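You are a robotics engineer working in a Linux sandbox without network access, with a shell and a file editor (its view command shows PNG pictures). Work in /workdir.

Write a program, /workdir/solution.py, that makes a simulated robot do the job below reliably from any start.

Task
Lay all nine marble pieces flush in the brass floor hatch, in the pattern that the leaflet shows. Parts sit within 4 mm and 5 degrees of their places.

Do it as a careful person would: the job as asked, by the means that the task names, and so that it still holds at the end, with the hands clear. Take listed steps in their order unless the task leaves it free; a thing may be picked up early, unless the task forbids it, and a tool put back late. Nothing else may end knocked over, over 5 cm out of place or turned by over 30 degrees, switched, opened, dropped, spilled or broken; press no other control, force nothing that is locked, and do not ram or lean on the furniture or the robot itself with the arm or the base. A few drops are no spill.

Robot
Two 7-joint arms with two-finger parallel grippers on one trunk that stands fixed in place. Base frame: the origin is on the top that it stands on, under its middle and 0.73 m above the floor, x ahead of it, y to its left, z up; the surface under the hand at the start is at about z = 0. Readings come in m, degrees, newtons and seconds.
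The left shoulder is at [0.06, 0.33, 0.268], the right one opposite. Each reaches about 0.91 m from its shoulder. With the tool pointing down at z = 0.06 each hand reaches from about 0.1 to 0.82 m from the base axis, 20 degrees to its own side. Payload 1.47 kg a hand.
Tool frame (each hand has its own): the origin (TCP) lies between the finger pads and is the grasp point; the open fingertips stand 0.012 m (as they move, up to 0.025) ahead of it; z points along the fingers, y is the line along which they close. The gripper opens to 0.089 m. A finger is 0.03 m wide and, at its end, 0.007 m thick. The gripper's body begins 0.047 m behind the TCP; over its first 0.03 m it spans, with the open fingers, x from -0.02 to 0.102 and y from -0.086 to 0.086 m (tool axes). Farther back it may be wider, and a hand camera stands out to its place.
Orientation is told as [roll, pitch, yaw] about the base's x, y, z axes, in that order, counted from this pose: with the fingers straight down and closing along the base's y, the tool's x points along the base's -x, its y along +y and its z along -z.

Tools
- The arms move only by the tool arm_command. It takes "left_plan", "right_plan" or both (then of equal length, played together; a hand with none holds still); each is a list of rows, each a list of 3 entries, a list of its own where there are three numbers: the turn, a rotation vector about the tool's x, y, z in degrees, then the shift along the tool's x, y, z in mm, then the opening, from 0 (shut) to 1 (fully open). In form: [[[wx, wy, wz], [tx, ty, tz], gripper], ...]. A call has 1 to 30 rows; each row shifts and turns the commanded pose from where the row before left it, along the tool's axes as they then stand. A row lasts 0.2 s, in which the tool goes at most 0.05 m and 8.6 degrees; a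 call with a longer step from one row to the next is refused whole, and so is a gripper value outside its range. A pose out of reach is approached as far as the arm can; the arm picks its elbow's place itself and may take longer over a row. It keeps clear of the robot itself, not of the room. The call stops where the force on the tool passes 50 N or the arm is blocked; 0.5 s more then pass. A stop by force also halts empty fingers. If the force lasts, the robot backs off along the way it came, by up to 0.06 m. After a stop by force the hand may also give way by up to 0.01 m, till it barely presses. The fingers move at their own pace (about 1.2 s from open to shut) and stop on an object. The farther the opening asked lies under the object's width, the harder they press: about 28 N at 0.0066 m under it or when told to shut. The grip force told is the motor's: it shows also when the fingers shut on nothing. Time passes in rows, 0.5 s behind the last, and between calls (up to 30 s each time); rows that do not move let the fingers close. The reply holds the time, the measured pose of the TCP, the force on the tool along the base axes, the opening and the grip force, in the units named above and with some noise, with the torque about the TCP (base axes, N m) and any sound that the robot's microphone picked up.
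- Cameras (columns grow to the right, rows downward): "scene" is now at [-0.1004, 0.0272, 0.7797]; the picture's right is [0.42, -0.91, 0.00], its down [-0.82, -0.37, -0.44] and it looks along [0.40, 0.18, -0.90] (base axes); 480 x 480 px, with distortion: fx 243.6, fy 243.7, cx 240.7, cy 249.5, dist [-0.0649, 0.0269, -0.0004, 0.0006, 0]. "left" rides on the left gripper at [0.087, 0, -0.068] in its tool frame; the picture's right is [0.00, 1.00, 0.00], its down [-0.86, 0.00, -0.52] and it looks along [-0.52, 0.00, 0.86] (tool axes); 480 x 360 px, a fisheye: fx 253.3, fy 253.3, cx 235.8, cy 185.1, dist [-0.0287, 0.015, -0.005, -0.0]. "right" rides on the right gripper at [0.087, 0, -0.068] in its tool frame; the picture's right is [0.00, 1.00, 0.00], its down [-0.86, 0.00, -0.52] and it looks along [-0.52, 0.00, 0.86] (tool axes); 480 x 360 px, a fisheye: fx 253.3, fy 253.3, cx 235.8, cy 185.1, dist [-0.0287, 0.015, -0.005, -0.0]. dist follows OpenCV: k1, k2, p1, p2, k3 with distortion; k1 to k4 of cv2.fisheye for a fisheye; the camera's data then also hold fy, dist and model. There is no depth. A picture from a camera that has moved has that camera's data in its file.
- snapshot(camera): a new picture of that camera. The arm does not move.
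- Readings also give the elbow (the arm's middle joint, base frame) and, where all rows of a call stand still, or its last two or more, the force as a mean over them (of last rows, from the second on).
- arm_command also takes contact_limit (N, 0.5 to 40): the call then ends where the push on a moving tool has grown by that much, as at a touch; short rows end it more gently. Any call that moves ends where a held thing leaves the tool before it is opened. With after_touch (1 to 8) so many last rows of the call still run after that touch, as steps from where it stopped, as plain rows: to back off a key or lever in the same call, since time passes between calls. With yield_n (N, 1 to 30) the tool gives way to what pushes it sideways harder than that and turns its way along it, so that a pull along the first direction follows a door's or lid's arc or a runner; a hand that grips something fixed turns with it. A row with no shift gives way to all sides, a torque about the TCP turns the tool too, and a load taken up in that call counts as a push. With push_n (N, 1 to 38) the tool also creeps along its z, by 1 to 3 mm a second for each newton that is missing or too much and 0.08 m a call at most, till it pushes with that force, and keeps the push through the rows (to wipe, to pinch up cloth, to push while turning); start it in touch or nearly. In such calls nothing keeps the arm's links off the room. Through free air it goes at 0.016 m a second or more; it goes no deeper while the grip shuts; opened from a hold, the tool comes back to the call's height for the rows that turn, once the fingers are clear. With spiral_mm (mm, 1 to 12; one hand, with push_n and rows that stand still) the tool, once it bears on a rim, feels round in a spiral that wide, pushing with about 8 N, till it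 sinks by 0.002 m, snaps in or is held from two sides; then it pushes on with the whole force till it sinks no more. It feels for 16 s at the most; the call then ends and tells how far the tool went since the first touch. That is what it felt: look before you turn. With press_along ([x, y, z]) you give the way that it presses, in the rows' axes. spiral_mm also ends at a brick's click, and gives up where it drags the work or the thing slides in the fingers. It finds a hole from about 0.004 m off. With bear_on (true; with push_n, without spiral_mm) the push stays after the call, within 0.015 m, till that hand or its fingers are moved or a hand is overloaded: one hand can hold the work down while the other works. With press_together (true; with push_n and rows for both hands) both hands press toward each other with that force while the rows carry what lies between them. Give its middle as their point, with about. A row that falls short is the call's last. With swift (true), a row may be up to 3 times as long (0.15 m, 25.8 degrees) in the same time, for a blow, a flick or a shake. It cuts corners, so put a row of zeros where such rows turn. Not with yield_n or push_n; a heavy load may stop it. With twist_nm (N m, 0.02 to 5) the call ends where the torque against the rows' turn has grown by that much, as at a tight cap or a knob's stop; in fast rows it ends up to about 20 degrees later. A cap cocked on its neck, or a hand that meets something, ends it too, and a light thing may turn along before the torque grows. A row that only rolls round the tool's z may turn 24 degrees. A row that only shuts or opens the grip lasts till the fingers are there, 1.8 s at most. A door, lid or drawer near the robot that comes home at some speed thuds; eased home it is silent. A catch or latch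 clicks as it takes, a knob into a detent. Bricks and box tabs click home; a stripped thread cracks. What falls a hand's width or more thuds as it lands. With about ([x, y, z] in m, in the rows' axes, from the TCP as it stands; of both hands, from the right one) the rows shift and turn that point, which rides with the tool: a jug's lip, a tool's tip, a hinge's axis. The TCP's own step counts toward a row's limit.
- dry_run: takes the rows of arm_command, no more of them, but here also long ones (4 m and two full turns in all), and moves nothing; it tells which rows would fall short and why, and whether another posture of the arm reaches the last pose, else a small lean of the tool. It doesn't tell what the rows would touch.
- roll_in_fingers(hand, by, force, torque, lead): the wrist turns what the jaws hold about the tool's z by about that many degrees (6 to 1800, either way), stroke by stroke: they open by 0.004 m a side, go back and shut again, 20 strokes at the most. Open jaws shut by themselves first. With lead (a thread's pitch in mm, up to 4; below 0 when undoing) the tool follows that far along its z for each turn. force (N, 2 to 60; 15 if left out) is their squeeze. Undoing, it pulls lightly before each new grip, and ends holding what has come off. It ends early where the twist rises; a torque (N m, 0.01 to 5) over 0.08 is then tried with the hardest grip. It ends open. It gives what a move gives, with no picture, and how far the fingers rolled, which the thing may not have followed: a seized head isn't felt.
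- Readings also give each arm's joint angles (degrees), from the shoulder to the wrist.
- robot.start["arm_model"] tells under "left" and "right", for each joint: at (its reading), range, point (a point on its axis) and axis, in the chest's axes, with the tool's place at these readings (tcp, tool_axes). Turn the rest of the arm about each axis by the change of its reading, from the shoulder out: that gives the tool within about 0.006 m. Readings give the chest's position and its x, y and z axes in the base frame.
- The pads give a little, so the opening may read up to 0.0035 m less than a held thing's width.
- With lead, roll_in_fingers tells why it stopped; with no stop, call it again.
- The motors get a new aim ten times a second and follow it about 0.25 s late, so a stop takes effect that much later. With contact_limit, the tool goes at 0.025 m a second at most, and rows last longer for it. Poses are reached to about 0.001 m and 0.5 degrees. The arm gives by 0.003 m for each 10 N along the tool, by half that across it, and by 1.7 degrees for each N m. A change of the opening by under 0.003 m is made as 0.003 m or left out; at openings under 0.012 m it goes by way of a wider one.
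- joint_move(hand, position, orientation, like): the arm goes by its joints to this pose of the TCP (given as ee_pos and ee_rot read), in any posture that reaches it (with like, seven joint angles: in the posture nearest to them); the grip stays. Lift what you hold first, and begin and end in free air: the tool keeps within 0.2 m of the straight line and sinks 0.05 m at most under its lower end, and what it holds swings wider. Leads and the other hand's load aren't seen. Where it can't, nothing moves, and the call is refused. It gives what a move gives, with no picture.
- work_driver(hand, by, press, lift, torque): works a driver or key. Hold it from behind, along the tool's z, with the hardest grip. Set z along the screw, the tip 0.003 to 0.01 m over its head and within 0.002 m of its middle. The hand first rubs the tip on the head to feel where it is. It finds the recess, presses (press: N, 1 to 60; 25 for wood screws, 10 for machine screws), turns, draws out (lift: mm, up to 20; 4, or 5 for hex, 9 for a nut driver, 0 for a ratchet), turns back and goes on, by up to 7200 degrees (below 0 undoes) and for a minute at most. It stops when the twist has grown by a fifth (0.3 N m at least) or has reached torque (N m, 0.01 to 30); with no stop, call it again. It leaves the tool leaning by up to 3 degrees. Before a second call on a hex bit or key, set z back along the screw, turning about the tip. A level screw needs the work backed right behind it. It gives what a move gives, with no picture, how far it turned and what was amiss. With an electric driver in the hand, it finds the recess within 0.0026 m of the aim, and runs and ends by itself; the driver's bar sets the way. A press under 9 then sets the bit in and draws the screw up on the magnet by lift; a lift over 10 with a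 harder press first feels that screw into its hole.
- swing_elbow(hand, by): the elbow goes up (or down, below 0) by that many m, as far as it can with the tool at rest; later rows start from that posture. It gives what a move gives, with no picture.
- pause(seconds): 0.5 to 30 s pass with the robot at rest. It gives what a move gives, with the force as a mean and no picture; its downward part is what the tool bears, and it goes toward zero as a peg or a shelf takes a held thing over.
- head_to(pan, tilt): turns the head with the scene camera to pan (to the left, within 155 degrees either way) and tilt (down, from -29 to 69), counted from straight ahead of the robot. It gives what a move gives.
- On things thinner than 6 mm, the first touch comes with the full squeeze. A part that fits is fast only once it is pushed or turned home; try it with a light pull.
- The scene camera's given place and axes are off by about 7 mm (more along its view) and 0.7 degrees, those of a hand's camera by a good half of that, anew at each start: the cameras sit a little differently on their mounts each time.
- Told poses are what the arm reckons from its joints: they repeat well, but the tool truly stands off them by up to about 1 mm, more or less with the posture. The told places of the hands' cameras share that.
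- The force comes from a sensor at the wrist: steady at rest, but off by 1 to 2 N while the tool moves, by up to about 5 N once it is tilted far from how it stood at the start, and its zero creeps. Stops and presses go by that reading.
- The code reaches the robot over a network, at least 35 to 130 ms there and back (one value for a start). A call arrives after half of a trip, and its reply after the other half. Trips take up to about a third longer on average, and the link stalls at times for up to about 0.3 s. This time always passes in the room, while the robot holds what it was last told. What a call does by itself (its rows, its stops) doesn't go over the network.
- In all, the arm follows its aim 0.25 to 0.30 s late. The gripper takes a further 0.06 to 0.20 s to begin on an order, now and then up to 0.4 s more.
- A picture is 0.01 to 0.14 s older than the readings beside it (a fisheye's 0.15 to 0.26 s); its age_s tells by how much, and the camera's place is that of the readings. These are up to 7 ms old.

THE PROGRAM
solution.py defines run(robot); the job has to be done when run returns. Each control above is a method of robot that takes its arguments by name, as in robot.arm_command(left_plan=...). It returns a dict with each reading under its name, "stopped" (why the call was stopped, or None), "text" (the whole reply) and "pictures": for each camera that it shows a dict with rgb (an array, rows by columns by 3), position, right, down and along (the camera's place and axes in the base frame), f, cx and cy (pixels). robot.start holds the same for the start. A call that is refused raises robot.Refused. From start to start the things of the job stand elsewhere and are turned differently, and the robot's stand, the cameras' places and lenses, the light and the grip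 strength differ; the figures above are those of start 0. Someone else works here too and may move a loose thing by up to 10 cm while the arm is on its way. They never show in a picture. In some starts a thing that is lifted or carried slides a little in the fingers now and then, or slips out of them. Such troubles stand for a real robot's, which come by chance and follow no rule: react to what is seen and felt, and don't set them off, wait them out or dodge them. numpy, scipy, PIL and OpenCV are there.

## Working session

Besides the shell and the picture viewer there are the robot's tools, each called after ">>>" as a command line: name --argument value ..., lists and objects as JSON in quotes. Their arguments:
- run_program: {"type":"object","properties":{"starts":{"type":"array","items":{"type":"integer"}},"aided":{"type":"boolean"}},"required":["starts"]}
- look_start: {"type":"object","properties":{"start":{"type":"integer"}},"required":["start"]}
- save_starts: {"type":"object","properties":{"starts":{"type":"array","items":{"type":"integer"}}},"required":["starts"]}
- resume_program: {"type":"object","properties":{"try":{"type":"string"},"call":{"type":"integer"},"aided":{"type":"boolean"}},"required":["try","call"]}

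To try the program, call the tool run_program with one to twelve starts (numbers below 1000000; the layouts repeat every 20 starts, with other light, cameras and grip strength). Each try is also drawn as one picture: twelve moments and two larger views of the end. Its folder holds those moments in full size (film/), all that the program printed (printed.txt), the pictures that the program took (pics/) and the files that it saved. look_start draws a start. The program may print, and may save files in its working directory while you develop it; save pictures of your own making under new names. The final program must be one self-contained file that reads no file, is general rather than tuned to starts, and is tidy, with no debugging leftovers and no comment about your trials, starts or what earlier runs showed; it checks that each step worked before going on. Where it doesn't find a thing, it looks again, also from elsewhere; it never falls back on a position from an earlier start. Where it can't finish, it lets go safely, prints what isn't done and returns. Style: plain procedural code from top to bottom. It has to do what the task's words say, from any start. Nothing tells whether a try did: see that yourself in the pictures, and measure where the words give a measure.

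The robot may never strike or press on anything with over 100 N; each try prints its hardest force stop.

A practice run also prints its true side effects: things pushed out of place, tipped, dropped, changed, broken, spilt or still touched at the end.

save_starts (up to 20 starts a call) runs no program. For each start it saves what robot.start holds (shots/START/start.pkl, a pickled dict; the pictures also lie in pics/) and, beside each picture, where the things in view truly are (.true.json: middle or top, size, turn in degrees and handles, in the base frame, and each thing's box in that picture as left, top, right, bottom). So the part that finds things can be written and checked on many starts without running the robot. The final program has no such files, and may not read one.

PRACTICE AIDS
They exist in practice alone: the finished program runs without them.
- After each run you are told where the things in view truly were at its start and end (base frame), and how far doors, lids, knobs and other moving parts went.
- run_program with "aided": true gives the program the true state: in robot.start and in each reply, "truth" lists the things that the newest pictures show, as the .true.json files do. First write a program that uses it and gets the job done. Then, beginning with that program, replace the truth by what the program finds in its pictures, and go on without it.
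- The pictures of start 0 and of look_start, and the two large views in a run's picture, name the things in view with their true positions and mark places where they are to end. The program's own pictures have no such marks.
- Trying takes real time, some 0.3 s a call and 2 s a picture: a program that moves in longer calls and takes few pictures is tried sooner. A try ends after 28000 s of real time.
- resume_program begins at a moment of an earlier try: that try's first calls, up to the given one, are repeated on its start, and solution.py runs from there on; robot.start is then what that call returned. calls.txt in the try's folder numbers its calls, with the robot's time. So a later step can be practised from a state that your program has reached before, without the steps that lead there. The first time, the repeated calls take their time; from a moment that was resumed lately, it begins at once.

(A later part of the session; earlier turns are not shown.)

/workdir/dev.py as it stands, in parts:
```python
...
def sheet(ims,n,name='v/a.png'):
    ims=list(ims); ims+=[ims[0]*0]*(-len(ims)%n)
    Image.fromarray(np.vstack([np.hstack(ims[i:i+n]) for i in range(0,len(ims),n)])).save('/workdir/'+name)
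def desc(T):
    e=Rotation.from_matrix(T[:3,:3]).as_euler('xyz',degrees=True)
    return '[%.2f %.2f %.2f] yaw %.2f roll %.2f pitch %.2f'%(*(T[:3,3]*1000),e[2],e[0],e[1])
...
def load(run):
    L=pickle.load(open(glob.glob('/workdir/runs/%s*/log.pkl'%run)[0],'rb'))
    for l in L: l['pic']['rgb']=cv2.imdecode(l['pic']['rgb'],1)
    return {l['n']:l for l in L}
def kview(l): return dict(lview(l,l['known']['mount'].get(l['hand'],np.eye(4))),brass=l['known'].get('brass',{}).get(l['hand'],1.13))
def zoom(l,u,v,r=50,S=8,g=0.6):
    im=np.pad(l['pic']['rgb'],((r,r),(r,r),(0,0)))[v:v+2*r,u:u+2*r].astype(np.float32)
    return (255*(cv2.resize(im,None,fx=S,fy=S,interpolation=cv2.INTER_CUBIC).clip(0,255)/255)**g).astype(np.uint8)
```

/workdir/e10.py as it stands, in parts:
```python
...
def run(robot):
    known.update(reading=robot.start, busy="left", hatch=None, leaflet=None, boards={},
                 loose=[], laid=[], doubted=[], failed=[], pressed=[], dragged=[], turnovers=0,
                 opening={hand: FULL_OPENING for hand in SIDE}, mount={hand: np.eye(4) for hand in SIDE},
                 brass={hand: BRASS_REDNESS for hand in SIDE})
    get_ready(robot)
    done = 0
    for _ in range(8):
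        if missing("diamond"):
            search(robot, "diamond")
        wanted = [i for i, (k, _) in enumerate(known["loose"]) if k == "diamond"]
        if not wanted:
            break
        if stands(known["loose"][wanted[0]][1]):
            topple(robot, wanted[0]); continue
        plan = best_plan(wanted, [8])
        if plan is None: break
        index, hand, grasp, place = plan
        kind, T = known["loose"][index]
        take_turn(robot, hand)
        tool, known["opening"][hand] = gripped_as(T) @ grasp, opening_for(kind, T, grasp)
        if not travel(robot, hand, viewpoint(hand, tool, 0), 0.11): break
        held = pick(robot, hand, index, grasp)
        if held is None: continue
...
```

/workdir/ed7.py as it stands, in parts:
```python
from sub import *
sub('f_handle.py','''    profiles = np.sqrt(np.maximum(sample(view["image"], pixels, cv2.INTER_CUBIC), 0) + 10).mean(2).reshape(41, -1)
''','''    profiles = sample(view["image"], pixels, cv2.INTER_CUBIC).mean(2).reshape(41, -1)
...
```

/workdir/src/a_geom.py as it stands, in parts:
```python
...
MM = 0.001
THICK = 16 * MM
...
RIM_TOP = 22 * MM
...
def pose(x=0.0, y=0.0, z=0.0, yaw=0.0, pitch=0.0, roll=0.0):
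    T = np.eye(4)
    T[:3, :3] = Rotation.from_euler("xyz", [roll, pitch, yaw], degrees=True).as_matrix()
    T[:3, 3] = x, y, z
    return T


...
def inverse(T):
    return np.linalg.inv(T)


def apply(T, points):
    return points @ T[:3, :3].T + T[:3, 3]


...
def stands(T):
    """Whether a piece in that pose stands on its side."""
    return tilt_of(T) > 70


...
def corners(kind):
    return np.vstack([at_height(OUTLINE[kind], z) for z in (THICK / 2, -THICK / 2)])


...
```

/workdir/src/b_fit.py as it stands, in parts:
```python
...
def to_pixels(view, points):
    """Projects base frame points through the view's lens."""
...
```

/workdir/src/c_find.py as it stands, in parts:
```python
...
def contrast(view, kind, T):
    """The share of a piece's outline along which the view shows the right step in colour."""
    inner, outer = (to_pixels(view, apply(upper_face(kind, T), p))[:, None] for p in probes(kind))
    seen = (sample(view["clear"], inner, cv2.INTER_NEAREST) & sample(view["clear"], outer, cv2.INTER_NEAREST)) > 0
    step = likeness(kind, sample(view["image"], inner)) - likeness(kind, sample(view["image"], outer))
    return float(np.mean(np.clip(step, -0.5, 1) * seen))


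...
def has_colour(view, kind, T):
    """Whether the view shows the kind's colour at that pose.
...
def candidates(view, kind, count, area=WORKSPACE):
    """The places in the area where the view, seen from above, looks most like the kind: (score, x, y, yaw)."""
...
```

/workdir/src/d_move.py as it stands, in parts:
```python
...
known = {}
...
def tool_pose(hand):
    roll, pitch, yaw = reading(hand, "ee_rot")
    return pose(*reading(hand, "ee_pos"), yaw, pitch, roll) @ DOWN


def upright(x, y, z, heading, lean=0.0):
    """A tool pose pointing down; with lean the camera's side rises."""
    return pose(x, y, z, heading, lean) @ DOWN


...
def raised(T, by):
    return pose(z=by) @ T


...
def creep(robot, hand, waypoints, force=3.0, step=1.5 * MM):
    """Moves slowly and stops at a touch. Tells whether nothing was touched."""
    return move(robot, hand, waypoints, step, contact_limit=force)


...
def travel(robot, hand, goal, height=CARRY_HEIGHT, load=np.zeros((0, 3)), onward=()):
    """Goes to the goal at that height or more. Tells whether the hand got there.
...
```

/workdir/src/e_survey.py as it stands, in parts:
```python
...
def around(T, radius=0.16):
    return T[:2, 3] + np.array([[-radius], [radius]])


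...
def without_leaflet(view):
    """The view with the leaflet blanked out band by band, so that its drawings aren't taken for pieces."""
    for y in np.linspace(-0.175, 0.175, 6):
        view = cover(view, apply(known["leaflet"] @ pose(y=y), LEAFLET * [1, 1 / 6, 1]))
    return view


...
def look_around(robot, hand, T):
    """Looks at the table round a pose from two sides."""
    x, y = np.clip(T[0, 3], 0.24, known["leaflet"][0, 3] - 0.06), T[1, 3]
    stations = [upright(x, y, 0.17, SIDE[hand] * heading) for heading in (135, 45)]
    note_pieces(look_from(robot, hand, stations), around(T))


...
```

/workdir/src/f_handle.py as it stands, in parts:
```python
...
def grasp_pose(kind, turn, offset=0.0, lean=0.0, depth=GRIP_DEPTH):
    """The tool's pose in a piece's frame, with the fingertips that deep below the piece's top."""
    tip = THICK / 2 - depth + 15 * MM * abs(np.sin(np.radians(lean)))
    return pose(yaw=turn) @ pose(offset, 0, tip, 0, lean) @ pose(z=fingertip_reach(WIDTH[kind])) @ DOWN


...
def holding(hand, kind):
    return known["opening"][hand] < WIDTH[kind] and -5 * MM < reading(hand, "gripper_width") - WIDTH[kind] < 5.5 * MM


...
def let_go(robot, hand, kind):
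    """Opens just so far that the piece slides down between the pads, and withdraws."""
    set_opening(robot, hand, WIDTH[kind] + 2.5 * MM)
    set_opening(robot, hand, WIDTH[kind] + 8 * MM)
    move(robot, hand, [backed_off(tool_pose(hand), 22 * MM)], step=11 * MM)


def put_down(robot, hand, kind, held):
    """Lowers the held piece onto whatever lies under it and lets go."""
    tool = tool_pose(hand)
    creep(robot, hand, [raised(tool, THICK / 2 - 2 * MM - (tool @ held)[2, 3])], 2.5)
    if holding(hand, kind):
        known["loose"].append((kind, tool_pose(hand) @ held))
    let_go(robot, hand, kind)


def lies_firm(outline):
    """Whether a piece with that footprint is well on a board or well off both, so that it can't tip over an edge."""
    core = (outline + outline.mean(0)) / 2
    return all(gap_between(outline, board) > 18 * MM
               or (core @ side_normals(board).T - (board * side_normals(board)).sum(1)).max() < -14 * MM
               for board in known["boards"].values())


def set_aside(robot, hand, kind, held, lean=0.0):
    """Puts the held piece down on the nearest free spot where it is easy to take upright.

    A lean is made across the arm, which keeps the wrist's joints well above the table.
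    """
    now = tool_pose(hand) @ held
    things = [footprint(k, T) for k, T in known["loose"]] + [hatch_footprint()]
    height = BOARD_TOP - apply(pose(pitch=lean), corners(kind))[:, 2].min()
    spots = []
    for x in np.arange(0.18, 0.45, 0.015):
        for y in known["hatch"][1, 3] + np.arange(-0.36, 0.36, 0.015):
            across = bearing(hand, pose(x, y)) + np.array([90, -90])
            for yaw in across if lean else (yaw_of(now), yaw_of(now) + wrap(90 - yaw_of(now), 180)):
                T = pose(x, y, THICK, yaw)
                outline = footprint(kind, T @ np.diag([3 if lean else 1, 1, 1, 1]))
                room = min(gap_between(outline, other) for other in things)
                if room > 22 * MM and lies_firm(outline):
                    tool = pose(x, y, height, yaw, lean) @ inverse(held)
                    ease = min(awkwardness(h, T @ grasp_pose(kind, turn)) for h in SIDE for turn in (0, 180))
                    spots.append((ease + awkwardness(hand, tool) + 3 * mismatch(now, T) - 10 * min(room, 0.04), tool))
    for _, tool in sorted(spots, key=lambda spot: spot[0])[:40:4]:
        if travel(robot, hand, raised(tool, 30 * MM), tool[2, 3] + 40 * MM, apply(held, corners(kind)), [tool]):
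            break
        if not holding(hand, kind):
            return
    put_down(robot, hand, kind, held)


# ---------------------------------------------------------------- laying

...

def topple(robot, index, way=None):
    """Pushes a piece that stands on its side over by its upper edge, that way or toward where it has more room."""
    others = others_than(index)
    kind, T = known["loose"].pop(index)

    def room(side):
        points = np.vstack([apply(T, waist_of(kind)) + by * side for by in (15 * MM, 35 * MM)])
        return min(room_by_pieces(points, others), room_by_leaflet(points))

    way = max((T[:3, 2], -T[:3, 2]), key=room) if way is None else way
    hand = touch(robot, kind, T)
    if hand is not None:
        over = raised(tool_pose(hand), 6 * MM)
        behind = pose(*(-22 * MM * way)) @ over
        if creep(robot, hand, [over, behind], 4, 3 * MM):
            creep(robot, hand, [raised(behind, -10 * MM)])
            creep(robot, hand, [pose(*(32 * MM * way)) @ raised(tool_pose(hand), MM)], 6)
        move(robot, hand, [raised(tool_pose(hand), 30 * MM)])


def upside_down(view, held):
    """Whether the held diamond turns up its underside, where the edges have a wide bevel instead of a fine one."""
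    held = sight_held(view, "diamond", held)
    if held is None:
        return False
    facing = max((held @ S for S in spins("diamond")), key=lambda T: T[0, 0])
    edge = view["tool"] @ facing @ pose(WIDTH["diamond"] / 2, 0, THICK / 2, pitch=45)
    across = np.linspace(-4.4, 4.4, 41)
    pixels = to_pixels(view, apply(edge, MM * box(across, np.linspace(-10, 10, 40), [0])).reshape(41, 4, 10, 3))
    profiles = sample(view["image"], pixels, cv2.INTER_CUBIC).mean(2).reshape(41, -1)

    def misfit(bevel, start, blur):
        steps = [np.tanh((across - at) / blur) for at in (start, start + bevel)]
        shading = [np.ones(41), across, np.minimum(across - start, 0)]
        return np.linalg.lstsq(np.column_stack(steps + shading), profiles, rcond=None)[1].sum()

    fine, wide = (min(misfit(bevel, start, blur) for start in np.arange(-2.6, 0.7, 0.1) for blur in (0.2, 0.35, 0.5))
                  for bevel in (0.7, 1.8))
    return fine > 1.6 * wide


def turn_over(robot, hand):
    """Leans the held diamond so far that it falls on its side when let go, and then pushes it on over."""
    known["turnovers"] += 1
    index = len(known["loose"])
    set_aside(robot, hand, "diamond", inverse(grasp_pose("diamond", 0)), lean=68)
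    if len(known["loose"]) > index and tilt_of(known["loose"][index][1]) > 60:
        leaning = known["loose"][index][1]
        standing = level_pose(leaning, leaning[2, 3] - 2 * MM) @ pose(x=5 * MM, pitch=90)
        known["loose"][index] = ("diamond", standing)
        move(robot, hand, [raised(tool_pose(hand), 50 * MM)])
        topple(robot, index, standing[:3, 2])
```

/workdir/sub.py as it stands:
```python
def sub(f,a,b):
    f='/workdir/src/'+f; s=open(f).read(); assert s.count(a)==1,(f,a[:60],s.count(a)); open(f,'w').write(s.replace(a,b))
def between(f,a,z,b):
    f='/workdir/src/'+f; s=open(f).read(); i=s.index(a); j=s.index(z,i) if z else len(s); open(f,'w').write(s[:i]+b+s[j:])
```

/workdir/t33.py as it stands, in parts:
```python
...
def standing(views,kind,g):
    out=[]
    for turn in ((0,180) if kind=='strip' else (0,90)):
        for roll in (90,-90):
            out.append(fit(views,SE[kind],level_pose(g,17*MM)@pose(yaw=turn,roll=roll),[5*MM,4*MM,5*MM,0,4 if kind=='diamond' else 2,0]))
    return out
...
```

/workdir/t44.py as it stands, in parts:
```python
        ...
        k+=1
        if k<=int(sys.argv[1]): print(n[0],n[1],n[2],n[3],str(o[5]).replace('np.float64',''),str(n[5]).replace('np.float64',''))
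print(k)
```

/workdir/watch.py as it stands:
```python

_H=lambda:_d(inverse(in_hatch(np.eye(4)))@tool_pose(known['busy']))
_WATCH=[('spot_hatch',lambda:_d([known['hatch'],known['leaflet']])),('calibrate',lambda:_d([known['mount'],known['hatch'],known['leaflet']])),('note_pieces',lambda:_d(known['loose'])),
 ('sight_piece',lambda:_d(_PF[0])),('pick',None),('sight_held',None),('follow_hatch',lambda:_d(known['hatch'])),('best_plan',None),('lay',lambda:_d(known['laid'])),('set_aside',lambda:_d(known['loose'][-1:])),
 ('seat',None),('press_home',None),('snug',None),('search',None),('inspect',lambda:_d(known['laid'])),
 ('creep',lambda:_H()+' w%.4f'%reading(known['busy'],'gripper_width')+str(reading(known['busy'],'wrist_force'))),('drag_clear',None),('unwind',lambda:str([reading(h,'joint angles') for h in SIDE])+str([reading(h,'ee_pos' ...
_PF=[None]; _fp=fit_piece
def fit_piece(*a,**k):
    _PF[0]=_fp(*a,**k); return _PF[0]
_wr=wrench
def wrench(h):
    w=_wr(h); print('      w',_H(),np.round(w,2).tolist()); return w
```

```bash
cd /workdir && W=170 ./q 030 130 72 171 | grep -v ' dry ' | sed -e 's/-> None ((.*//' | head -50; W=170 ./q 030 125 105 216 | grep -v ' dry ' | sed -e 's/-> None ((.*//' | head -60
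```

```text
   #74 arm_command left [0.2, 0.0773, 0.0422] w 0.0264 F [-0.6, 0.1, 1.5] TOUCH
#74 creep (left, ([199.6 77.3 15.0|y24.2 r-0.2 p67.8]), 2.5) -> False [-159.9 -95.1 20.2|y24.0 r-0.1 p67.7] w0.0264[-0.6, 0.1, 1.5]
#77 set_aside (left, diamond, [0.0 0.0 23.9|y0.0]) 
#81 creep (left, ([184.4 70.3 58.4|y24.2]), 3, 0.002) -> True [-176.0 -101.4 37.1|y23.8 r0.1 p-0.2] w0.0000[0.0, -0.3, 0.4]
solution.py:1755: UserWarning: Gimbal lock detected. Setting third angle to zero since it is not possible to uniquely determine all angles.
  if isinstance(T,(list,tuple)): return '('+', '.join(_d(x) for x in T)+')'
#82 touch (diamond, [184.4 70.3 31.1|y0.0 r-24.2 p90.0]) -> None 
#82 topple (8, [0.9121, 0.4099, 0.0]) -> None 
#82 turn_over (left) -> None 
   #85 TRUTH [('diamond', (0.184, 0.07, 0.013), -66.0, 90)]
#88 note_pieces ((view85, view88), arr) 
#94 note_pieces ((view91, view94), arr) 
#103 note_pieces ((view97, view100, view103)) 
#107 raise_elbow (left) -> None [-45.3, -37.1, -8.9, 137.3, -5.4, 79.4, -141.5]
#109 raise_elbow (right) -> None [1.6, -47.3, 8.2, 142.9, 6.1, 84.1, -83.2]
#118 note_pieces ((view112, view115, view118)) 
#127 note_pieces ((view121, view124, view127)) 
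#131 raise_elbow (right) -> None [-32.1, -39.0, -18.5, 136.8, -11.9, 80.8, -134.5]
#133 raise_elbow (left) -> None [3.0, -47.4, 7.2, 143.1, 5.3, 84.1, -82.6]
#142 note_pieces ((view136, view139, view142)) 
#151 note_pieces ((view145, view148, view151)) 
#155 raise_elbow (left) -> None [-32.1, -38.3, -18.7, 136.7, -11.5, 80.6, -135.2]
#157 raise_elbow (right) -> None [1.6, -47.5, 8.4, 143.0, 6.2, 84.3, -83.4]
#166 note_pieces ((view160, view163, view166)) 
#170 raise_elbow (right) -> None [-40.5, -37.2, -12.3, 136.9, -7.5, 79.8, -139.0]
#171 note_pieces ((view171)) 
#171 search (diamond) -> None 
END calls 171 real 317 laid []
#106 set_aside (left, diamond, [0.0 0.0 23.9|y0.0]) 
#112 creep (left, ([184.0 202.8 61.1|y-137.4]), 3, 0.002) -> True [-134.2 81.3 40.5|y-131.7 r-0.1 p-0.1] w0.0000[-0.4, 0.0, -0.1]
#113 touch (diamond, [184.0 202.8 33.8|y0.0 r-42.6 p90.0]) -> None 
#113 topple (8, [0.7361, 0.6769, 0.0]) -> None 
#113 turn_over (left) -> None 
   #116 TRUTH [('strip', (0.432, 0.414, 0.015), -91.0, 17), ('diamond', (0.184, 0.203, 0.013), -47.0, 90)]
#119 note_pieces ((view116, view119), arr) 
#122 raise_elbow (left) -> None [26.7, -44.9, -12.4, 162.7, -9.9, 61.9, -112.3]
#128 note_pieces ((view125, view128), arr) 
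#137 note_pieces ((view131, view134, view137)) 
#141 raise_elbow (left) -> None [-28.1, -39.6, -21.2, 136.7, -13.6, 81.0, -132.7]
#143 raise_elbow (right) -> None [-2.2, -47.9, 10.6, 142.7, 8.0, 84.8, -85.8]
#152 note_pieces ((view146, view149, view152)) 
#161 note_pieces ((view155, view158, view161)) 
#165 raise_elbow (right) -> None [-39.1, -37.2, -13.0, 136.4, -8.5, 80.2, -138.1]
#167 raise_elbow (left) -> None [-9.0, -49.1, 15.3, 142.6, 11.5, 85.4, -90.0]
#176 note_pieces ((view170, view173, view176)) 
#185 note_pieces ((view179, view182, view185)) 
#189 raise_elbow (left) -> None [-54.5, -36.0, -2.1, 136.9, -1.4, 79.1, -146.1]
#191 raise_elbow (right) -> None [2.4, -47.5, 7.7, 142.9, 5.9, 84.4, -82.9]
#200 note_pieces ((view194, view197, view200)) 
#204 raise_elbow (right) -> None [-39.2, -37.7, -13.0, 137.1, -8.3, 79.9, -138.2]
#205 note_pieces ((view205)) 
#205 search (diamond) -> None 
#207 raise_elbow (left) -> None [-8.9, -48.8, 15.2, 142.5, 11.4, 85.4, -89.6]
   #210 arm_command left [0.1811, 0.1972, 0.0503] w 0.0 F [-0.4, 0.0, 0.0] TOUCH
#210 creep (left, ([180.7 197.2 39.8|y132.5]), 3, 0.002) -> False [-136.4 75.5 28.3|y138.1 r-0.1 p0.0] w0.0000[-0.4, 0.0, 0.0]
#210 touch (diamond, [180.7 197.2 12.5|y132.5 r90.0 p0.0]) -> left 
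#211 creep (left, ([181.1 197.2 56.3|y132.5 r-0.1 p0.0], [197.3 212.1 56.3|y132.5 r-0.1 p0.0]), 4, 0.003) -> True [-121.6 91.2 34.1|y138.2 r-0.1 p0.0] w0.0000[-0.2, 0.0, 
#212 creep (left, ([197.3 212.1 46.3|y132.5 r-0.1 p0.0])) -> True [-122.5 92.1 24.8|y138.1 r-0.1 p0.0] w0.0000[-0.4, 0.2, 0.0]
#213 creep (left, ([173.0 190.7 47.8|y132.5 r-0.1 p0.0]), 6) -> True [-143.8 68.0 24.4|y138.1 r-0.1 p0.0] w0.0000[-0.3, 0.1, -0.5]
#214 topple (8) -> None 
```

```bash
cd /workdir && cat > t55.py <<'E'
from dev import *
ims=[]
for run,pairs,T0 in (('030_start130',((85,88),(91,94)),pose(.184,.07,.013,-66,0,90)),('030_start125',((116,119),(125,128)),pose(.184,.203,.013,-47,0,90))):
    L=load(run)
    for ns in pairs:
        known.update(L[ns[0]]['known'])
        views=[without_leaflet(kview(L[n])) for n in ns]
        print(run,ns,'doubted',[(k,desc(T)) for k,T in known['doubted']])
        for n,v in zip(ns,views):
            c=candidates(v,'diamond',6,around(T0))
            print('  ',n,[(round(s,2),round(x*1000),round(y*1000),yaw) for s,x,y,yaw in c if np.hypot(x-T0[0,3],y-T0[1,3])<0.03],len(c))
            u=to_pixels(v,T0[:3,3]).astype(int)
            if 0<u[0]<480 and 0<u[1]<360: ims.append(zoom(L[n],u[0],u[1],40,4,0.8))
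            for s,x,y,yaw in c:
                if np.hypot(x-T0[0,3],y-T0[1,3])<0.03:
                    T,sup=fit_piece(views,'diamond',pose(x,y,RIM_TOP-THICK/2,yaw),4*MM,True)
                    print('      ',desc(T),round(sup,2),[(round(contrast(w,'diamond',T),2),has_colour(w,'diamond',T)) for w in views])
sheet(ims,4)
E
python3 t55.py 2>&1 | grep -v -i gimbal | sed 's/np.float64//g; s/np.True_/T/g; s/np.False_/F/g'
```

```text
030_start130 (85, 88) doubted [('diamond', '[184.42 70.25 31.14] yaw 0.00 roll -24.20 pitch 90.00'), ('diamond', '[184.42 70.25 31.14] yaw 0.00 roll -24.20 pitch 90.00')]
   85 [(0.87, 184, 70, (45.0))] 2
       [183.89 69.34 13.14] yaw 113.70 roll 90.00 pitch -0.00 0.71 [(0.98, T), (1.0, T)]
   88 [(0.74, 184, 68, (30.0))] 2
       [183.87 69.35 13.05] yaw 113.98 roll 90.00 pitch -0.00 0.71 [(0.98, T), (1.0, T)]
030_start130 (91, 94) doubted [('diamond', '[184.42 70.25 31.14] yaw 0.00 roll -24.20 pitch 90.00'), ('diamond', '[184.42 70.25 31.14] yaw 0.00 roll -24.20 pitch 90.00')]
   91 [(0.83, 182, 70, (30.0))] 2
       [181.27 69.76 11.05] yaw 109.83 roll 90.00 pitch -0.00 0.89 [(0.84, T), (0.0, False)]
   94 [] 1
030_start125 (116, 119) doubted [('diamond', '[184.30 201.93 32.88] yaw 0.00 roll -42.00 pitch 90.00'), ('diamond', '[184.30 201.93 32.88] yaw 0.00 roll -42.00 pitch 90.00'), ('diamond', '[183.97 202.79 33.79] yaw 0.00 roll -42.60 pitch 90.00'), ('diamond', '[183.97 202.79 33.79] yaw 0.00 roll -42.60 pitch 90.00')]
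   116 [(0.65, 182, 205, (45.0))] 6
       [184.73 204.29 14.07] yaw 133.42 roll 90.00 pitch -0.00 0.8 [(0.95, T), (1.0, T)]
   119 [(0.75, 186, 205, (45.0))] 6
       [184.74 204.28 14.08] yaw 133.42 roll 90.00 pitch -0.00 0.8 [(0.95, T), (1.0, T)]
030_start125 (125, 128) doubted [('diamond', '[184.30 201.93 32.88] yaw 0.00 roll -42.00 pitch 90.00'), ('diamond', '[184.30 201.93 32.88] yaw 0.00 roll -42.00 pitch 90.00'), ('diamond', '[183.97 202.79 33.79] yaw 0.00 roll -42.60 pitch 90.00'), ('diamond', '[183.97 202.79 33.79] yaw 0.00 roll -42.60 pitch 90.00')]
   125 [(0.59, 182, 207, (75.0))] 5
       [183.04 205.61 11.52] yaw 134.18 roll 90.00 pitch 0.00 0.87 [(0.82, T), (0.96, T)]
   128 [(0.73, 184, 205, (30.0))] 5
       [183.06 205.60 11.48] yaw 133.23 roll 90.00 pitch -0.00 0.87 [(0.81, T), (0.96, T)]
```

View /workdir/v/a.png

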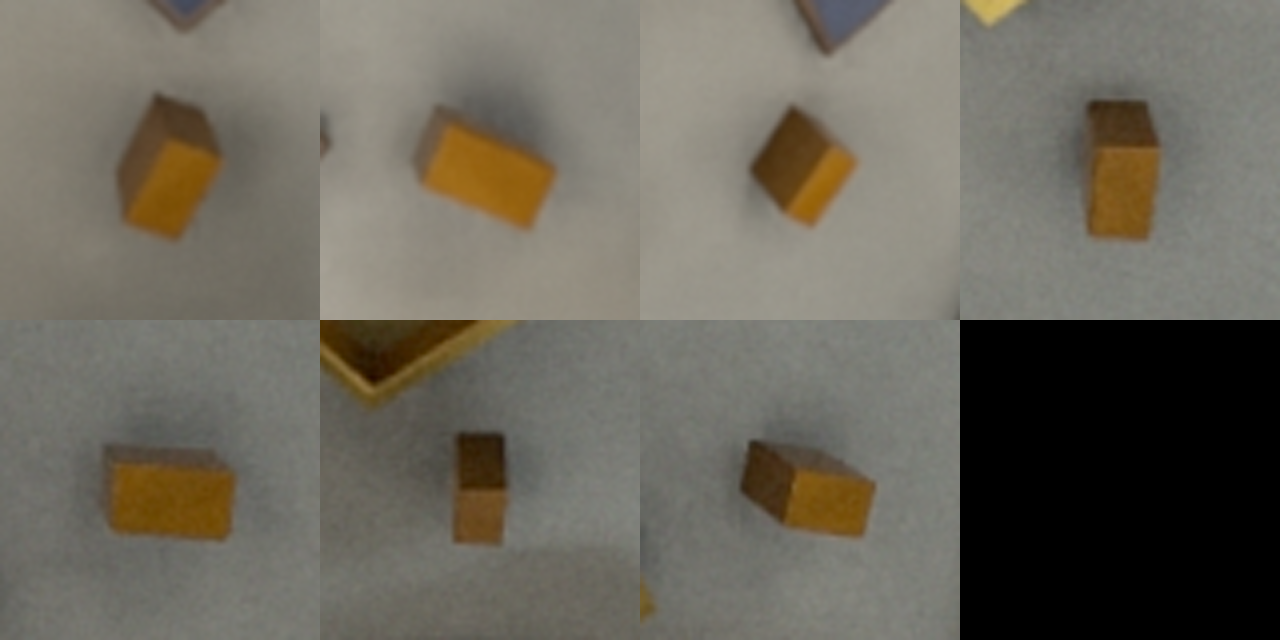

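```bash
cd /workdir && grep -n "put_down" src/*.py; cat > ed8.py <<'E'
from sub import *
between('f_handle.py','def put_down(','def lies_firm(','')
sub('f_handle.py','''def set_aside(robot, hand, kind, held, lean=0.0):
    """Puts the held piece down on the nearest free spot where it is easy to take upright.

    A lean is made across the arm, which keeps the wrist's joints well above the table.
    """
''','''def carry_aside(robot, hand, kind, held, lean=0.0):
    """Carries the held piece over the nearest free spot where it is easy to take. Tells whether it got there.

    It ends 30 mm above the height of a board. A lean is made across the arm, which keeps the wrist off the table.
    """
''')
between('f_handle.py','    for _, tool in sorted(spots, key=lambda spot: spot[0])[:40:4]:','# ---------------------------------------------------------------- laying','''    load = apply(held, corners(kind))
    return any(holding(hand, kind) and travel(robot, hand, raised(tool, 30 * MM), tool[2, 3] + 40 * MM, load, [tool])
               for _, tool in sorted(spots, key=lambda spot: spot[0])[:40:4])


def set_aside(robot, hand, kind, held):
    """Lowers the held piece onto a free spot, or failing that onto whatever lies under it, and lets go."""
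    carry_aside(robot, hand, kind, held)
    if holding(hand, kind):
        tool = tool_pose(hand)
        creep(robot, hand, [raised(tool, THICK / 2 - 2 * MM - (tool @ held)[2, 3])], 2.5)
    if holding(hand, kind):
        known["loose"].append((kind, tool_pose(hand) @ held))
    let_go(robot, hand, kind)


''')
sub('f_handle.py','return fine > 1.6 * wide','return fine > 1.4 * wide')
sub('f_handle.py','''def topple(robot, index, way=None):
    """Pushes a piece that stands on its side over by its upper edge, that way or toward where it has more room."""
''','''def topple(robot, index, toward=None):
    """Pushes a piece that stands on its side over by its upper edge, that way or else to where it has more room."""
''')
sub('f_handle.py','''    way = max((T[:3, 2], -T[:3, 2]), key=room) if way is None else way
''','''    way = max((T[:3, 2], -T[:3, 2]), key=room if toward is None else toward.dot)
''')
s=open('/workdir/src/f_handle.py').read()
s=s[:s.index('def turn_over(')]+'''def turn_over(robot, hand):
    """Leans the held diamond so far that it drops on its side when let go, and then pushes it on over."""
    known["turnovers"] += 1
    held = inverse(grasp_pose("diamond", 0))
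    if not carry_aside(robot, hand, "diamond", held, lean=68):
        set_aside(robot, hand, "diamond", held)
        return
    tool = raised(tool_pose(hand), -26 * MM)
    creep(robot, hand, [tool], 8, MM)
    let_go(robot, hand, "diamond")
    look_around(robot, hand, tool)
    for index, (kind, T) in enumerate(known["loose"]):
        if kind == "diamond" and stands(T):
            topple(robot, index, -tool[:3, 2])
'''
open('/workdir/src/f_handle.py','w').write(s)
E
cat sub.py; PYTHONPATH=. python3 ed8.py && sed -n '/^def let_go/,/^# ----/p' src/f_handle.py
```

```text
src/f_handle.py:192:def put_down(robot, hand, kind, held):
src/f_handle.py:234:    put_down(robot, hand, kind, held)
def sub(f,a,b):
    f='/workdir/src/'+f; s=open(f).read(); assert s.count(a)==1,(f,a[:60],s.count(a)); open(f,'w').write(s.replace(a,b))
def between(f,a,z,b):
    f='/workdir/src/'+f; s=open(f).read(); i=s.index(a); j=s.index(z,i) if z else len(s); open(f,'w').write(s[:i]+b+s[j:])
def let_go(robot, hand, kind):
    """Opens just so far that the piece slides down between the pads, and withdraws."""
    set_opening(robot, hand, WIDTH[kind] + 2.5 * MM)
    set_opening(robot, hand, WIDTH[kind] + 8 * MM)
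    move(robot, hand, [backed_off(tool_pose(hand), 22 * MM)], step=11 * MM)


def lies_firm(outline):
    """Whether a piece with that footprint is well on a board or well off both, so that it can't tip over an edge."""
    core = (outline + outline.mean(0)) / 2
    return all(gap_between(outline, board) > 18 * MM
               or (core @ side_normals(board).T - (board * side_normals(board)).sum(1)).max() < -14 * MM
               for board in known["boards"].values())


def carry_aside(robot, hand, kind, held, lean=0.0):
    """Carries the held piece over the nearest free spot where it is easy to take. Tells whether it got there.

    It ends 30 mm above the height of a board. A lean is made across the arm, which keeps the wrist off the table.
    """
    now = tool_pose(hand) @ held
    things = [footprint(k, T) for k, T in known["loose"]] + [hatch_footprint()]
    height = BOARD_TOP - apply(pose(pitch=lean), corners(kind))[:, 2].min()
    spots = []
    for x in np.arange(0.18, 0.45, 0.015):
        for y in known["hatch"][1, 3] + np.arange(-0.36, 0.36, 0.015):
            across = bearing(hand, pose(x, y)) + np.array([90, -90])
            for yaw in across if lean else (yaw_of(now), yaw_of(now) + wrap(90 - yaw_of(now), 180)):
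                T = pose(x, y, THICK, yaw)
                outline = footprint(kind, T @ np.diag([3 if lean else 1, 1, 1, 1]))
                room = min(gap_between(outline, other) for other in things)
                if room > 22 * MM and lies_firm(outline):
                    tool = pose(x, y, height, yaw, lean) @ inverse(held)
                    ease = min(awkwardness(h, T @ grasp_pose(kind, turn)) for h in SIDE for turn in (0, 180))
                    spots.append((ease + awkwardness(hand, tool) + 3 * mismatch(now, T) - 10 * min(room, 0.04), tool))
    load = apply(held, corners(kind))
    return any(holding(hand, kind) and travel(robot, hand, raised(tool, 30 * MM), tool[2, 3] + 40 * MM, load, [tool])
               for _, tool in sorted(spots, key=lambda spot: spot[0])[:40:4])


def set_aside(robot, hand, kind, held):
    """Lowers the held piece onto a free spot, or failing that onto whatever lies under it, and lets go."""
    carry_aside(robot, hand, kind, held)
    if holding(hand, kind):
        tool = tool_pose(hand)
        creep(robot, hand, [raised(tool, THICK / 2 - 2 * MM - (tool @ held)[2, 3])], 2.5)
    if holding(hand, kind):
        known["loose"].append((kind, tool_pose(hand) @ held))
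    let_go(robot, hand, kind)


# ---------------------------------------------------------------- laying
```

```bash
cd /workdir && cat > ed8.py <<'E'
from sub import *
sub('f_handle.py','''    for index, (kind, T) in enumerate(known["loose"]):
        if kind == "diamond" and stands(T):
            topple(robot, index, -tool[:3, 2])
''','''    standing = [index for index, (kind, T) in enumerate(known["loose"]) if kind == "diamond" and stands(T)]
    if standing:
        topple(robot, standing[0], -tool[:3, 2])
''')
E
PYTHONPATH=. python3 ed8.py; sed -i 's/    done = 0/    done = 0; known["busy"] = "left"/; s/for _ in range(8):/for _ in range(12):/; s/        if not wanted:$/        if not wanted and _ > 9:/; s/        if stands(known\["loose"\]\[wanted\[0\]\]\[1\]):/        if not wanted: continue\n        if stands(known["loose"][wanted[0]][1]):/; s/        plan = best_plan(wanted, \[8\])/        if done % 2: take_turn(robot, "right")\n        plan = best_plan(wanted, [8])/' e10.py
cat src/[a-z]_*.py e10.py watch.py hooks.py | sed 's/return fine > 1.4 \* wide/print("   upside ratio %.2f" % (fine\/wide)); return fine > 1.4 * wide/' > solution.py; python3 -m py_compile solution.py
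```

```text
(no output)
```

>>> run_program --starts '[124,126,128,129,131,132]' --aided true

```text
start 124: the program ran to its end; ended at 755 s after 562 calls; force stops 0; side effects: none; picture: runs/031_start124/film.png
truly, at the start (base frame, m): floor hatch middle [0.3, 0.215, 0.011], turned -90.0 degrees; amber border strip middle [0.22, 0.458, 0.016], turned -96.0 degrees; white marble tile middle [0.238, 0.022, 0.016], turned 26.0 degrees; amber border strip middle [0.276, 0.452, 0.016], turned 84.0 degrees; black marble tile middle [0.348, -0.095, 0.016], turned -179.0 degrees; amber border strip middle [0.404, 0.519, 0.016], turned 20.0 degrees; white marble tile middle [0.377, -0.008, 0.016], turned -36.0 degrees; amber border strip middle [0.428, 0.378, 0.008], turned 76.0 degrees; black marble tile middle [0.222, -0.116, 0.013], turned 150.0 degrees; amber diamond middle [0.311, -0.008, 0.016], turned -96.0 degrees; blue parts board middle [0.311, -0.008, 0.004], turned -96.0 degrees; leaflet middle [0.603, 0.173, 0.133], turned -93.0 degrees; blue parts board middle [0.303, 0.449, 0.004], turned -96.0 degrees
truly, at the end (base frame, m): floor hatch middle [0.3, 0.215, 0.011], turned -90.0 degrees; amber border strip middle [0.221, 0.458, 0.016], turned -96.0 degrees; white marble tile middle [0.238, 0.022, 0.016], turned 26.0 degrees; amber border strip middle [0.276, 0.452, 0.016], turned 84.0 degrees; black marble tile middle [0.348, -0.095, 0.016], turned -179.0 degrees; amber border strip middle [0.404, 0.519, 0.016], turned 20.0 degrees; white marble tile middle [0.377, -0.008, 0.016], turned -36.0 degrees; amber border strip middle [0.428, 0.378, 0.008], turned 76.0 degrees; black marble tile middle [0.222, -0.116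, 0.013], turned 150.0 degrees; amber diamond middle [0.182, 0.311, 0.013], turned -97.0 degrees; blue parts board middle [0.304, 0.449, 0.004], turned -96.0 degrees; yellow napkin middle [0.287, 0.842, 0.023], its own corners [[0.274, 0.852, 0.007], [0.323, 0.777, 0.005], [0.292, 0.806, 0.046], [0.3, 0.894, 0.005]], 15% lying open; white linen tub middle [0.3, 0.845, 0.015], turned -90.0 degrees

start 126: the program ran to its end; ended at 421 s after 237 calls; force stops 0; side effects: none; picture: runs/031_start126/film.png
truly, at the start (base frame, m): floor hatch middle [0.358, 0.168, 0.011], turned -90.0 degrees; amber border strip middle [0.23, 0.423, 0.016], turned -92.0 degrees; white marble tile middle [0.24, 0.016, 0.016], turned 5.0 degrees; amber border strip middle [0.285, 0.421, 0.016], turned 88.0 degrees; black marble tile middle [0.415, -0.1, 0.015], turned 71.0 degrees; amber border strip middle [0.341, 0.418, 0.016], turned -92.0 degrees; white marble tile middle [0.376, -0.011, 0.016], turned 14.0 degrees; amber border strip middle [0.411, 0.38, 0.016], turned -118.0 degrees; black marble tile middle [0.221, -0.155, 0.015], turned 128.0 degrees; amber diamond middle [0.305, -0.038, 0.016], turned -85.0 degrees; leaflet middle [0.597, 0.128, 0.133], turned -89.0 degrees; blue parts board middle [0.305, -0.038, 0.004], turned -85.0 degrees; blue parts board middle [0.313, 0.42, 0.004], turned -92.0 degrees
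truly, at the end (base frame, m): floor hatch middle [0.358, 0.168, 0.011], turned -90.0 degrees; amber border strip middle [0.23, 0.423, 0.016], turned -92.0 degrees; white marble tile middle [0.24, 0.016, 0.016], turned 5.0 degrees; amber border strip middle [0.285, 0.421, 0.016], turned 88.0 degrees; black marble tile middle [0.415, -0.1, 0.015], turned 71.0 degrees; amber border strip middle [0.341, 0.418, 0.016], turned -92.0 degrees; white marble tile middle [0.376, -0.011, 0.016], turned 14.0 degrees; amber border strip middle [0.411, 0.38, 0.016], turned -118.0 degrees; black marble tile middle [0.221, -0.155, 0.015], turned 128.0 degrees; amber diamond middle [0.194, 0.107, 0.008], turned 33.0 degrees; blue parts board middle [0.313, 0.42, 0.004], turned -92.0 degrees; yellow napkin middle [0.287, 0.792, 0.023], its own corners [[0.274, 0.802, 0.007], [0.323, 0.727, 0.005], [0.292, 0.756, 0.046], [0.3, 0.844, 0.005]], 15% lying open; white linen tub middle [0.3, 0.795, 0.015], turned -90.0 degrees

start 128: the program ran to its end; ended at 339 s after 207 calls; force stops 0; side effects: none; picture: runs/031_start128/film.png
truly, at the start (base frame, m): floor hatch middle [0.269, 0.119, 0.011], turned 176.0 degrees; amber border strip middle [0.181, 0.33, 0.016], turned -90.0 degrees; white marble tile middle [0.209, -0.023, 0.016], turned 125.0 degrees; amber border strip middle [0.237, 0.33, 0.016], turned 90.0 degrees; black marble tile middle [0.348, -0.146, 0.016], turned -142.0 degrees; amber border strip middle [0.293, 0.33, 0.016], turned -90.0 degrees; white marble tile middle [0.361, -0.019, 0.015], turned -113.0 degrees; amber border strip middle [0.349, 0.33, 0.016], turned -90.0 degrees; black marble tile middle [0.166, -0.152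, 0.016], turned -63.0 degrees; amber diamond middle [0.255, -0.105, 0.016], turned -90.0 degrees; leaflet middle [0.522, 0.165, 0.133], turned -90.0 degrees; blue parts board middle [0.255, -0.105, 0.004], turned -90.0 degrees; blue parts board middle [0.265, 0.33, 0.004], turned -90.0 degrees
truly, at the end (base frame, m): floor hatch middle [0.269, 0.119, 0.011], turned 176.0 degrees; amber border strip middle [0.181, 0.33, 0.016], turned -90.0 degrees; white marble tile middle [0.209, -0.023, 0.016], turned 125.0 degrees; amber border strip middle [0.237, 0.33, 0.016], turned 90.0 degrees; black marble tile middle [0.348, -0.146, 0.016], turned -142.0 degrees; amber border strip middle [0.293, 0.33, 0.016], turned -90.0 degrees; white marble tile middle [0.361, -0.019, 0.015], turned -113.0 degrees; amber border strip middle [0.349, 0.33, 0.016], turned -90.0 degrees; black marble tile middle [0.166, -0.152, 0.016], turned -63.0 degrees; amber diamond middle [0.24, -0.122, 0.016], turned 47.0 degrees; yellow napkin middle [0.237, 0.742, 0.023], its own corners [[0.224, 0.752, 0.007], [0.273, 0.677, 0.005], [0.242, 0.706, 0.046], [0.25, 0.794, 0.005]], 15% lying open; white linen tub middle [0.25, 0.745, 0.015], turned -90.0 degrees; blue parts board middle [0.265, 0.33, 0.004], turned -90.0 degrees

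start 129: the program ran to its end; ended at 313 s after 199 calls; force stops 0; side effects: none; picture: runs/031_start129/film.png
truly, at the start (base frame, m): floor hatch middle [0.316, 0.126, 0.011], turned -86.0 degrees; amber border strip middle [0.214, 0.336, 0.016], turned 93.0 degrees; white marble tile middle [0.211, -0.054, 0.016], turned -19.0 degrees; amber border strip middle [0.287, 0.33, 0.016], turned 90.0 degrees; black marble tile middle [0.384, -0.149, 0.016], turned 29.0 degrees; amber border strip middle [0.343, 0.33, 0.016], turned -90.0 degrees; white marble tile middle [0.357, -0.025, 0.016], turned 17.0 degrees; amber border strip middle [0.399, 0.33, 0.016], turned -90.0 degrees; black marble tile middle [0.157, -0.168, 0.008], turned 170.0 degrees; amber diamond middle [0.289, -0.047, 0.016], turned -73.0 degrees; leaflet middle [0.552, 0.052, 0.133], turned -91.0 degrees; blue parts board middle [0.315, 0.33, 0.004], turned -90.0 degrees; blue parts board middle [0.305, -0.105, 0.004], turned -90.0 degrees
truly, at the end (base frame, m): floor hatch middle [0.316, 0.126, 0.011], turned -86.0 degrees; amber border strip middle [0.214, 0.336, 0.016], turned 93.0 degrees; white marble tile middle [0.211, -0.054, 0.016], turned -19.0 degrees; amber border strip middle [0.287, 0.33, 0.016], turned 90.0 degrees; black marble tile middle [0.384, -0.149, 0.016], turned 29.0 degrees; amber border strip middle [0.343, 0.33, 0.016], turned -90.0 degrees; white marble tile middle [0.357, -0.025, 0.016], turned 17.0 degrees; amber border strip middle [0.399, 0.33, 0.016], turned -90.0 degrees; black marble tile middle [0.157, -0.168, 0.008], turned 170.0 degrees; amber diamond middle [0.195, 0.039, 0.008], turned 5.0 degrees; yellow napkin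 middle [0.287, 0.742, 0.023], its own corners [[0.274, 0.752, 0.007], [0.323, 0.677, 0.005], [0.292, 0.706, 0.046], [0.3, 0.794, 0.005]], 15% lying open; white linen tub middle [0.3, 0.745, 0.015], turned -90.0 degrees; blue parts board middle [0.315, 0.33, 0.004], turned -90.0 degrees

start 131: the program ran to its end; ended at 397 s after 222 calls; force stops 0; side effects: none; picture: runs/031_start131/film.png
truly, at the start (base frame, m): floor hatch middle [0.311, 0.159, 0.011], turned 80.0 degrees; amber border strip middle [0.208, 0.345, 0.016], turned -101.0 degrees; white marble tile middle [0.283, 0.007, 0.016], turned 122.0 degrees; amber border strip middle [0.287, 0.38, 0.016], turned 90.0 degrees; black marble tile middle [0.401, -0.154, 0.016], turned -1.0 degrees; amber border strip middle [0.343, 0.38, 0.016], turned -90.0 degrees; white marble tile middle [0.368, -0.025, 0.016], turned -85.0 degrees; amber border strip middle [0.399, 0.38, 0.016], turned -90.0 degrees; black marble tile middle [0.187, -0.151, 0.012], turned -177.0 degrees; amber diamond middle [0.212, 0.005, 0.016], turned 80.0 degrees; leaflet middle [0.59, 0.226, 0.133], turned -86.0 degrees; blue parts board middle [0.304, -0.056, 0.004], turned -89.0 degrees; blue parts board middle [0.315, 0.38, 0.004], turned -90.0 degrees
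truly, at the end (base frame, m):

start 132: the program ran to its end; ended at 364 s after 198 calls; force stops 0; side effects: none; picture: runs/031_start132/film.png
truly, at the start (base frame, m): floor hatch middle [0.338, 0.17, 0.011], turned 168.0 degrees; amber border strip middle [0.235, 0.398, 0.016], turned -88.0 degrees; white marble tile middle [0.211, 0.001, 0.016], turned 146.0 degrees; amber border strip middle [0.291, 0.4, 0.016], turned 92.0 degrees; black marble tile middle [0.369, -0.15, 0.016], turned -26.0 degrees; amber border strip middle [0.347, 0.402, 0.016], turned -88.0 degrees; white marble tile middle [0.414, -0.009, 0.014], turned -143.0 degrees; amber border strip middle [0.431, 0.436, 0.015], turned 85.0 degrees; black marble tile middle [0.223, -0.142, 0.016], turned 14.0 degrees; amber diamond middle [0.305, -0.055, 0.016], turned -90.0 degrees; leaflet middle [0.602, 0.169, 0.133], turned -89.0 degrees; blue parts board middle [0.305, -0.055, 0.004], turned -90.0 degrees; blue parts board middle [0.319, 0.401, 0.004], turned -88.0 degrees
truly, at the end (base frame, m):
```

```bash
cd /workdir && for s in 124 126 128 129 131 132; do echo == $s; ./tv2 031 $s | grep -v "turn_over (left"; done
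```

```text
== 124
   #69 TRUTH [('diamond', (0.31, -0.007, 0.027), -96.0, 1)]
   upside ratio 0.36
   (1 dry fails)
   #79 TRUTH [('diamond', (0.182, 0.311, 0.013), -97.0, 90)]
#82 topple (8, [0.1861, 0.9097, 0.3714]) -> None 
#88 topple (8) -> None 
#314 topple (8) -> None 
#320 topple (8) -> None 
#480 topple (8) -> None 
#486 topple (8) -> None 
== 126
   #72 TRUTH [('diamond', (0.307, -0.037, 0.028), -84.0, 0)]
   upside ratio 0.46
   #81 TRUTH [('diamond', (0.187, 0.096, 0.013), -161.0, 90)]
#89 topple (8, [0.8283, 0.4151, 0.3762]) -> None 
#102 topple (8) -> None 
   #131 TRUTH [('diamond', (0.206, 0.104, 0.021), 20.0, 179)]
   upside ratio 3.69
   #140 TRUTH [('diamond', (0.187, 0.094, 0.013), -64.0, 90)]
#156 topple (8, [0.8252, 0.4199, 0.3778]) -> None 
   #179 TRUTH [('diamond', (0.204, 0.103, 0.02), -64.0, 0)]
   upside ratio 0.28
   #188 TRUTH [('diamond', (0.188, 0.096, 0.013), -147.0, 90)]
#198 topple (8, [0.8266, 0.4157, 0.3794]) -> None 
   #227 TRUTH [('diamond', (0.204, 0.105, 0.021), 33.0, 180)]
   upside ratio 11.78
== 128
   #70 TRUTH [('diamond', (0.255, -0.106, 0.029), -90.0, 1)]
   upside ratio 0.98
   #72 arm_command left [0.3876, -0.2267, 0.1512] w 0.0264 F [0.6, -0.2, -0.5] the arm was blocked; the comman
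   #74 arm_command left [0.3998, -0.2201, 0.1101] w 0.0264 F [0.6, -0.1, -0.4] the arm was blocked (forearm on
   #76 arm_command left [0.4085, -0.2189, 0.0968] w 0.0264 F [0.3, -0.3, -0.4] the arm was blocked; the comman
   #99 TRUTH [('diamond', (0.345, -0.241, 0.02), -61.0, 0)]
   upside ratio 0.88
   (6 dry fails)
   #128 TRUTH [('diamond', (0.238, -0.134, 0.021), 53.0, 90), ]
#138 topple (8, [-0.6772, 0.6313, 0.3778]) -> None 
#138 turn_over (right) -> None 
   #155 TRUTH [('diamond', (0.221, -0.118, 0.029), 136.0, 180)]
   upside ratio 5.71
   (6 dry fails)
   #170 TRUTH [('diamond', (0.235, -0.133, 0.021), 47.0, 90)]
#180 topple (8, [-0.68, 0.6303, 0.3746]) -> None 
#180 turn_over (right) -> None 
   #197 TRUTH [('diamond', (0.219, -0.118, 0.028), 46.0, 1)]
   upside ratio 0.48
== 129
   #70 TRUTH [('diamond', (0.289, -0.047, 0.029), -73.0, 1)]
   upside ratio 0.38
   #79 TRUTH [('diamond', (0.185, 0.025, 0.013), -158.0, 90)]
#97 topple (8, [0.8672, 0.3298, 0.373]) -> None 
   #120 TRUTH [('diamond', (0.203, 0.031, 0.02), 21.0, 180)]
   upside ratio 11.78
   (13 dry fails)
   #135 arm_command right [0.2941, -0.0567, 0.0724] w 0.014 F [0.8, -0.1, -0.1] the held thing left the tool; 
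#138 turn_over (right) -> None 
   #155 TRUTH [('diamond', (0.232, 0.003, 0.025), 10.0, 157)]
   upside ratio 0.51
   (12 dry fails)
   #169 arm_command right [0.2294, -0.0629, 0.0718] w 0.0144 F [-0.2, -0.3, -0.9] the held thing left the tool
#172 turn_over (right) -> None 
   #189 TRUTH [('diamond', (0.223, 0.017, 0.021), 5.0, 1)]
   upside ratio 0.46
== 131
   #70 TRUTH [('diamond', (0.211, 0.006, 0.028), 79.0, 0)]
   upside ratio 0.87
   #79 TRUTH [('diamond', (0.185, 0.211, 0.013), 127.0, 90)]
#104 topple (8) -> None 
   #133 TRUTH [('diamond', (0.172, 0.196, 0.021), 127.0, 1)]
   upside ratio 0.62
   (1 dry fails)
   #143 TRUTH [('diamond', (0.181, 0.207, 0.013), 46.0, 90)]
#159 topple (8) -> None 
   #176 TRUTH [('diamond', (0.168, 0.194, 0.021), 46.0, 0)]
   upside ratio 0.64
   (1 dry fails)
   #212 TRUTH [('diamond', (0.199, 0.221, 0.021), -49.0, 180)]
   upside ratio 2.45
== 132
   #71 TRUTH [('diamond', (0.304, -0.056, 0.03), -90.0, 0)]
   upside ratio 0.43
   #105 TRUTH [('diamond', (0.202, 0.091, 0.022), 25.0, 179)]
   upside ratio 7.28
   #114 TRUTH [('diamond', (0.187, 0.083, 0.013), -153.0, 90)]
#124 topple (8, [0.8381, 0.401, 0.3697]) -> None 
   #141 TRUTH [('diamond', (0.203, 0.09, 0.021), -153.0, 0)]
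   upside ratio 0.20
   #150 TRUTH [('diamond', (0.184, 0.082, 0.013), 116.0, 90)]
#160 topple (8, [0.836, 0.4009, 0.3745]) -> None 
   #188 TRUTH [('diamond', (0.2, 0.091, 0.021), 116.0, 179)]
   upside ratio 9.87
```

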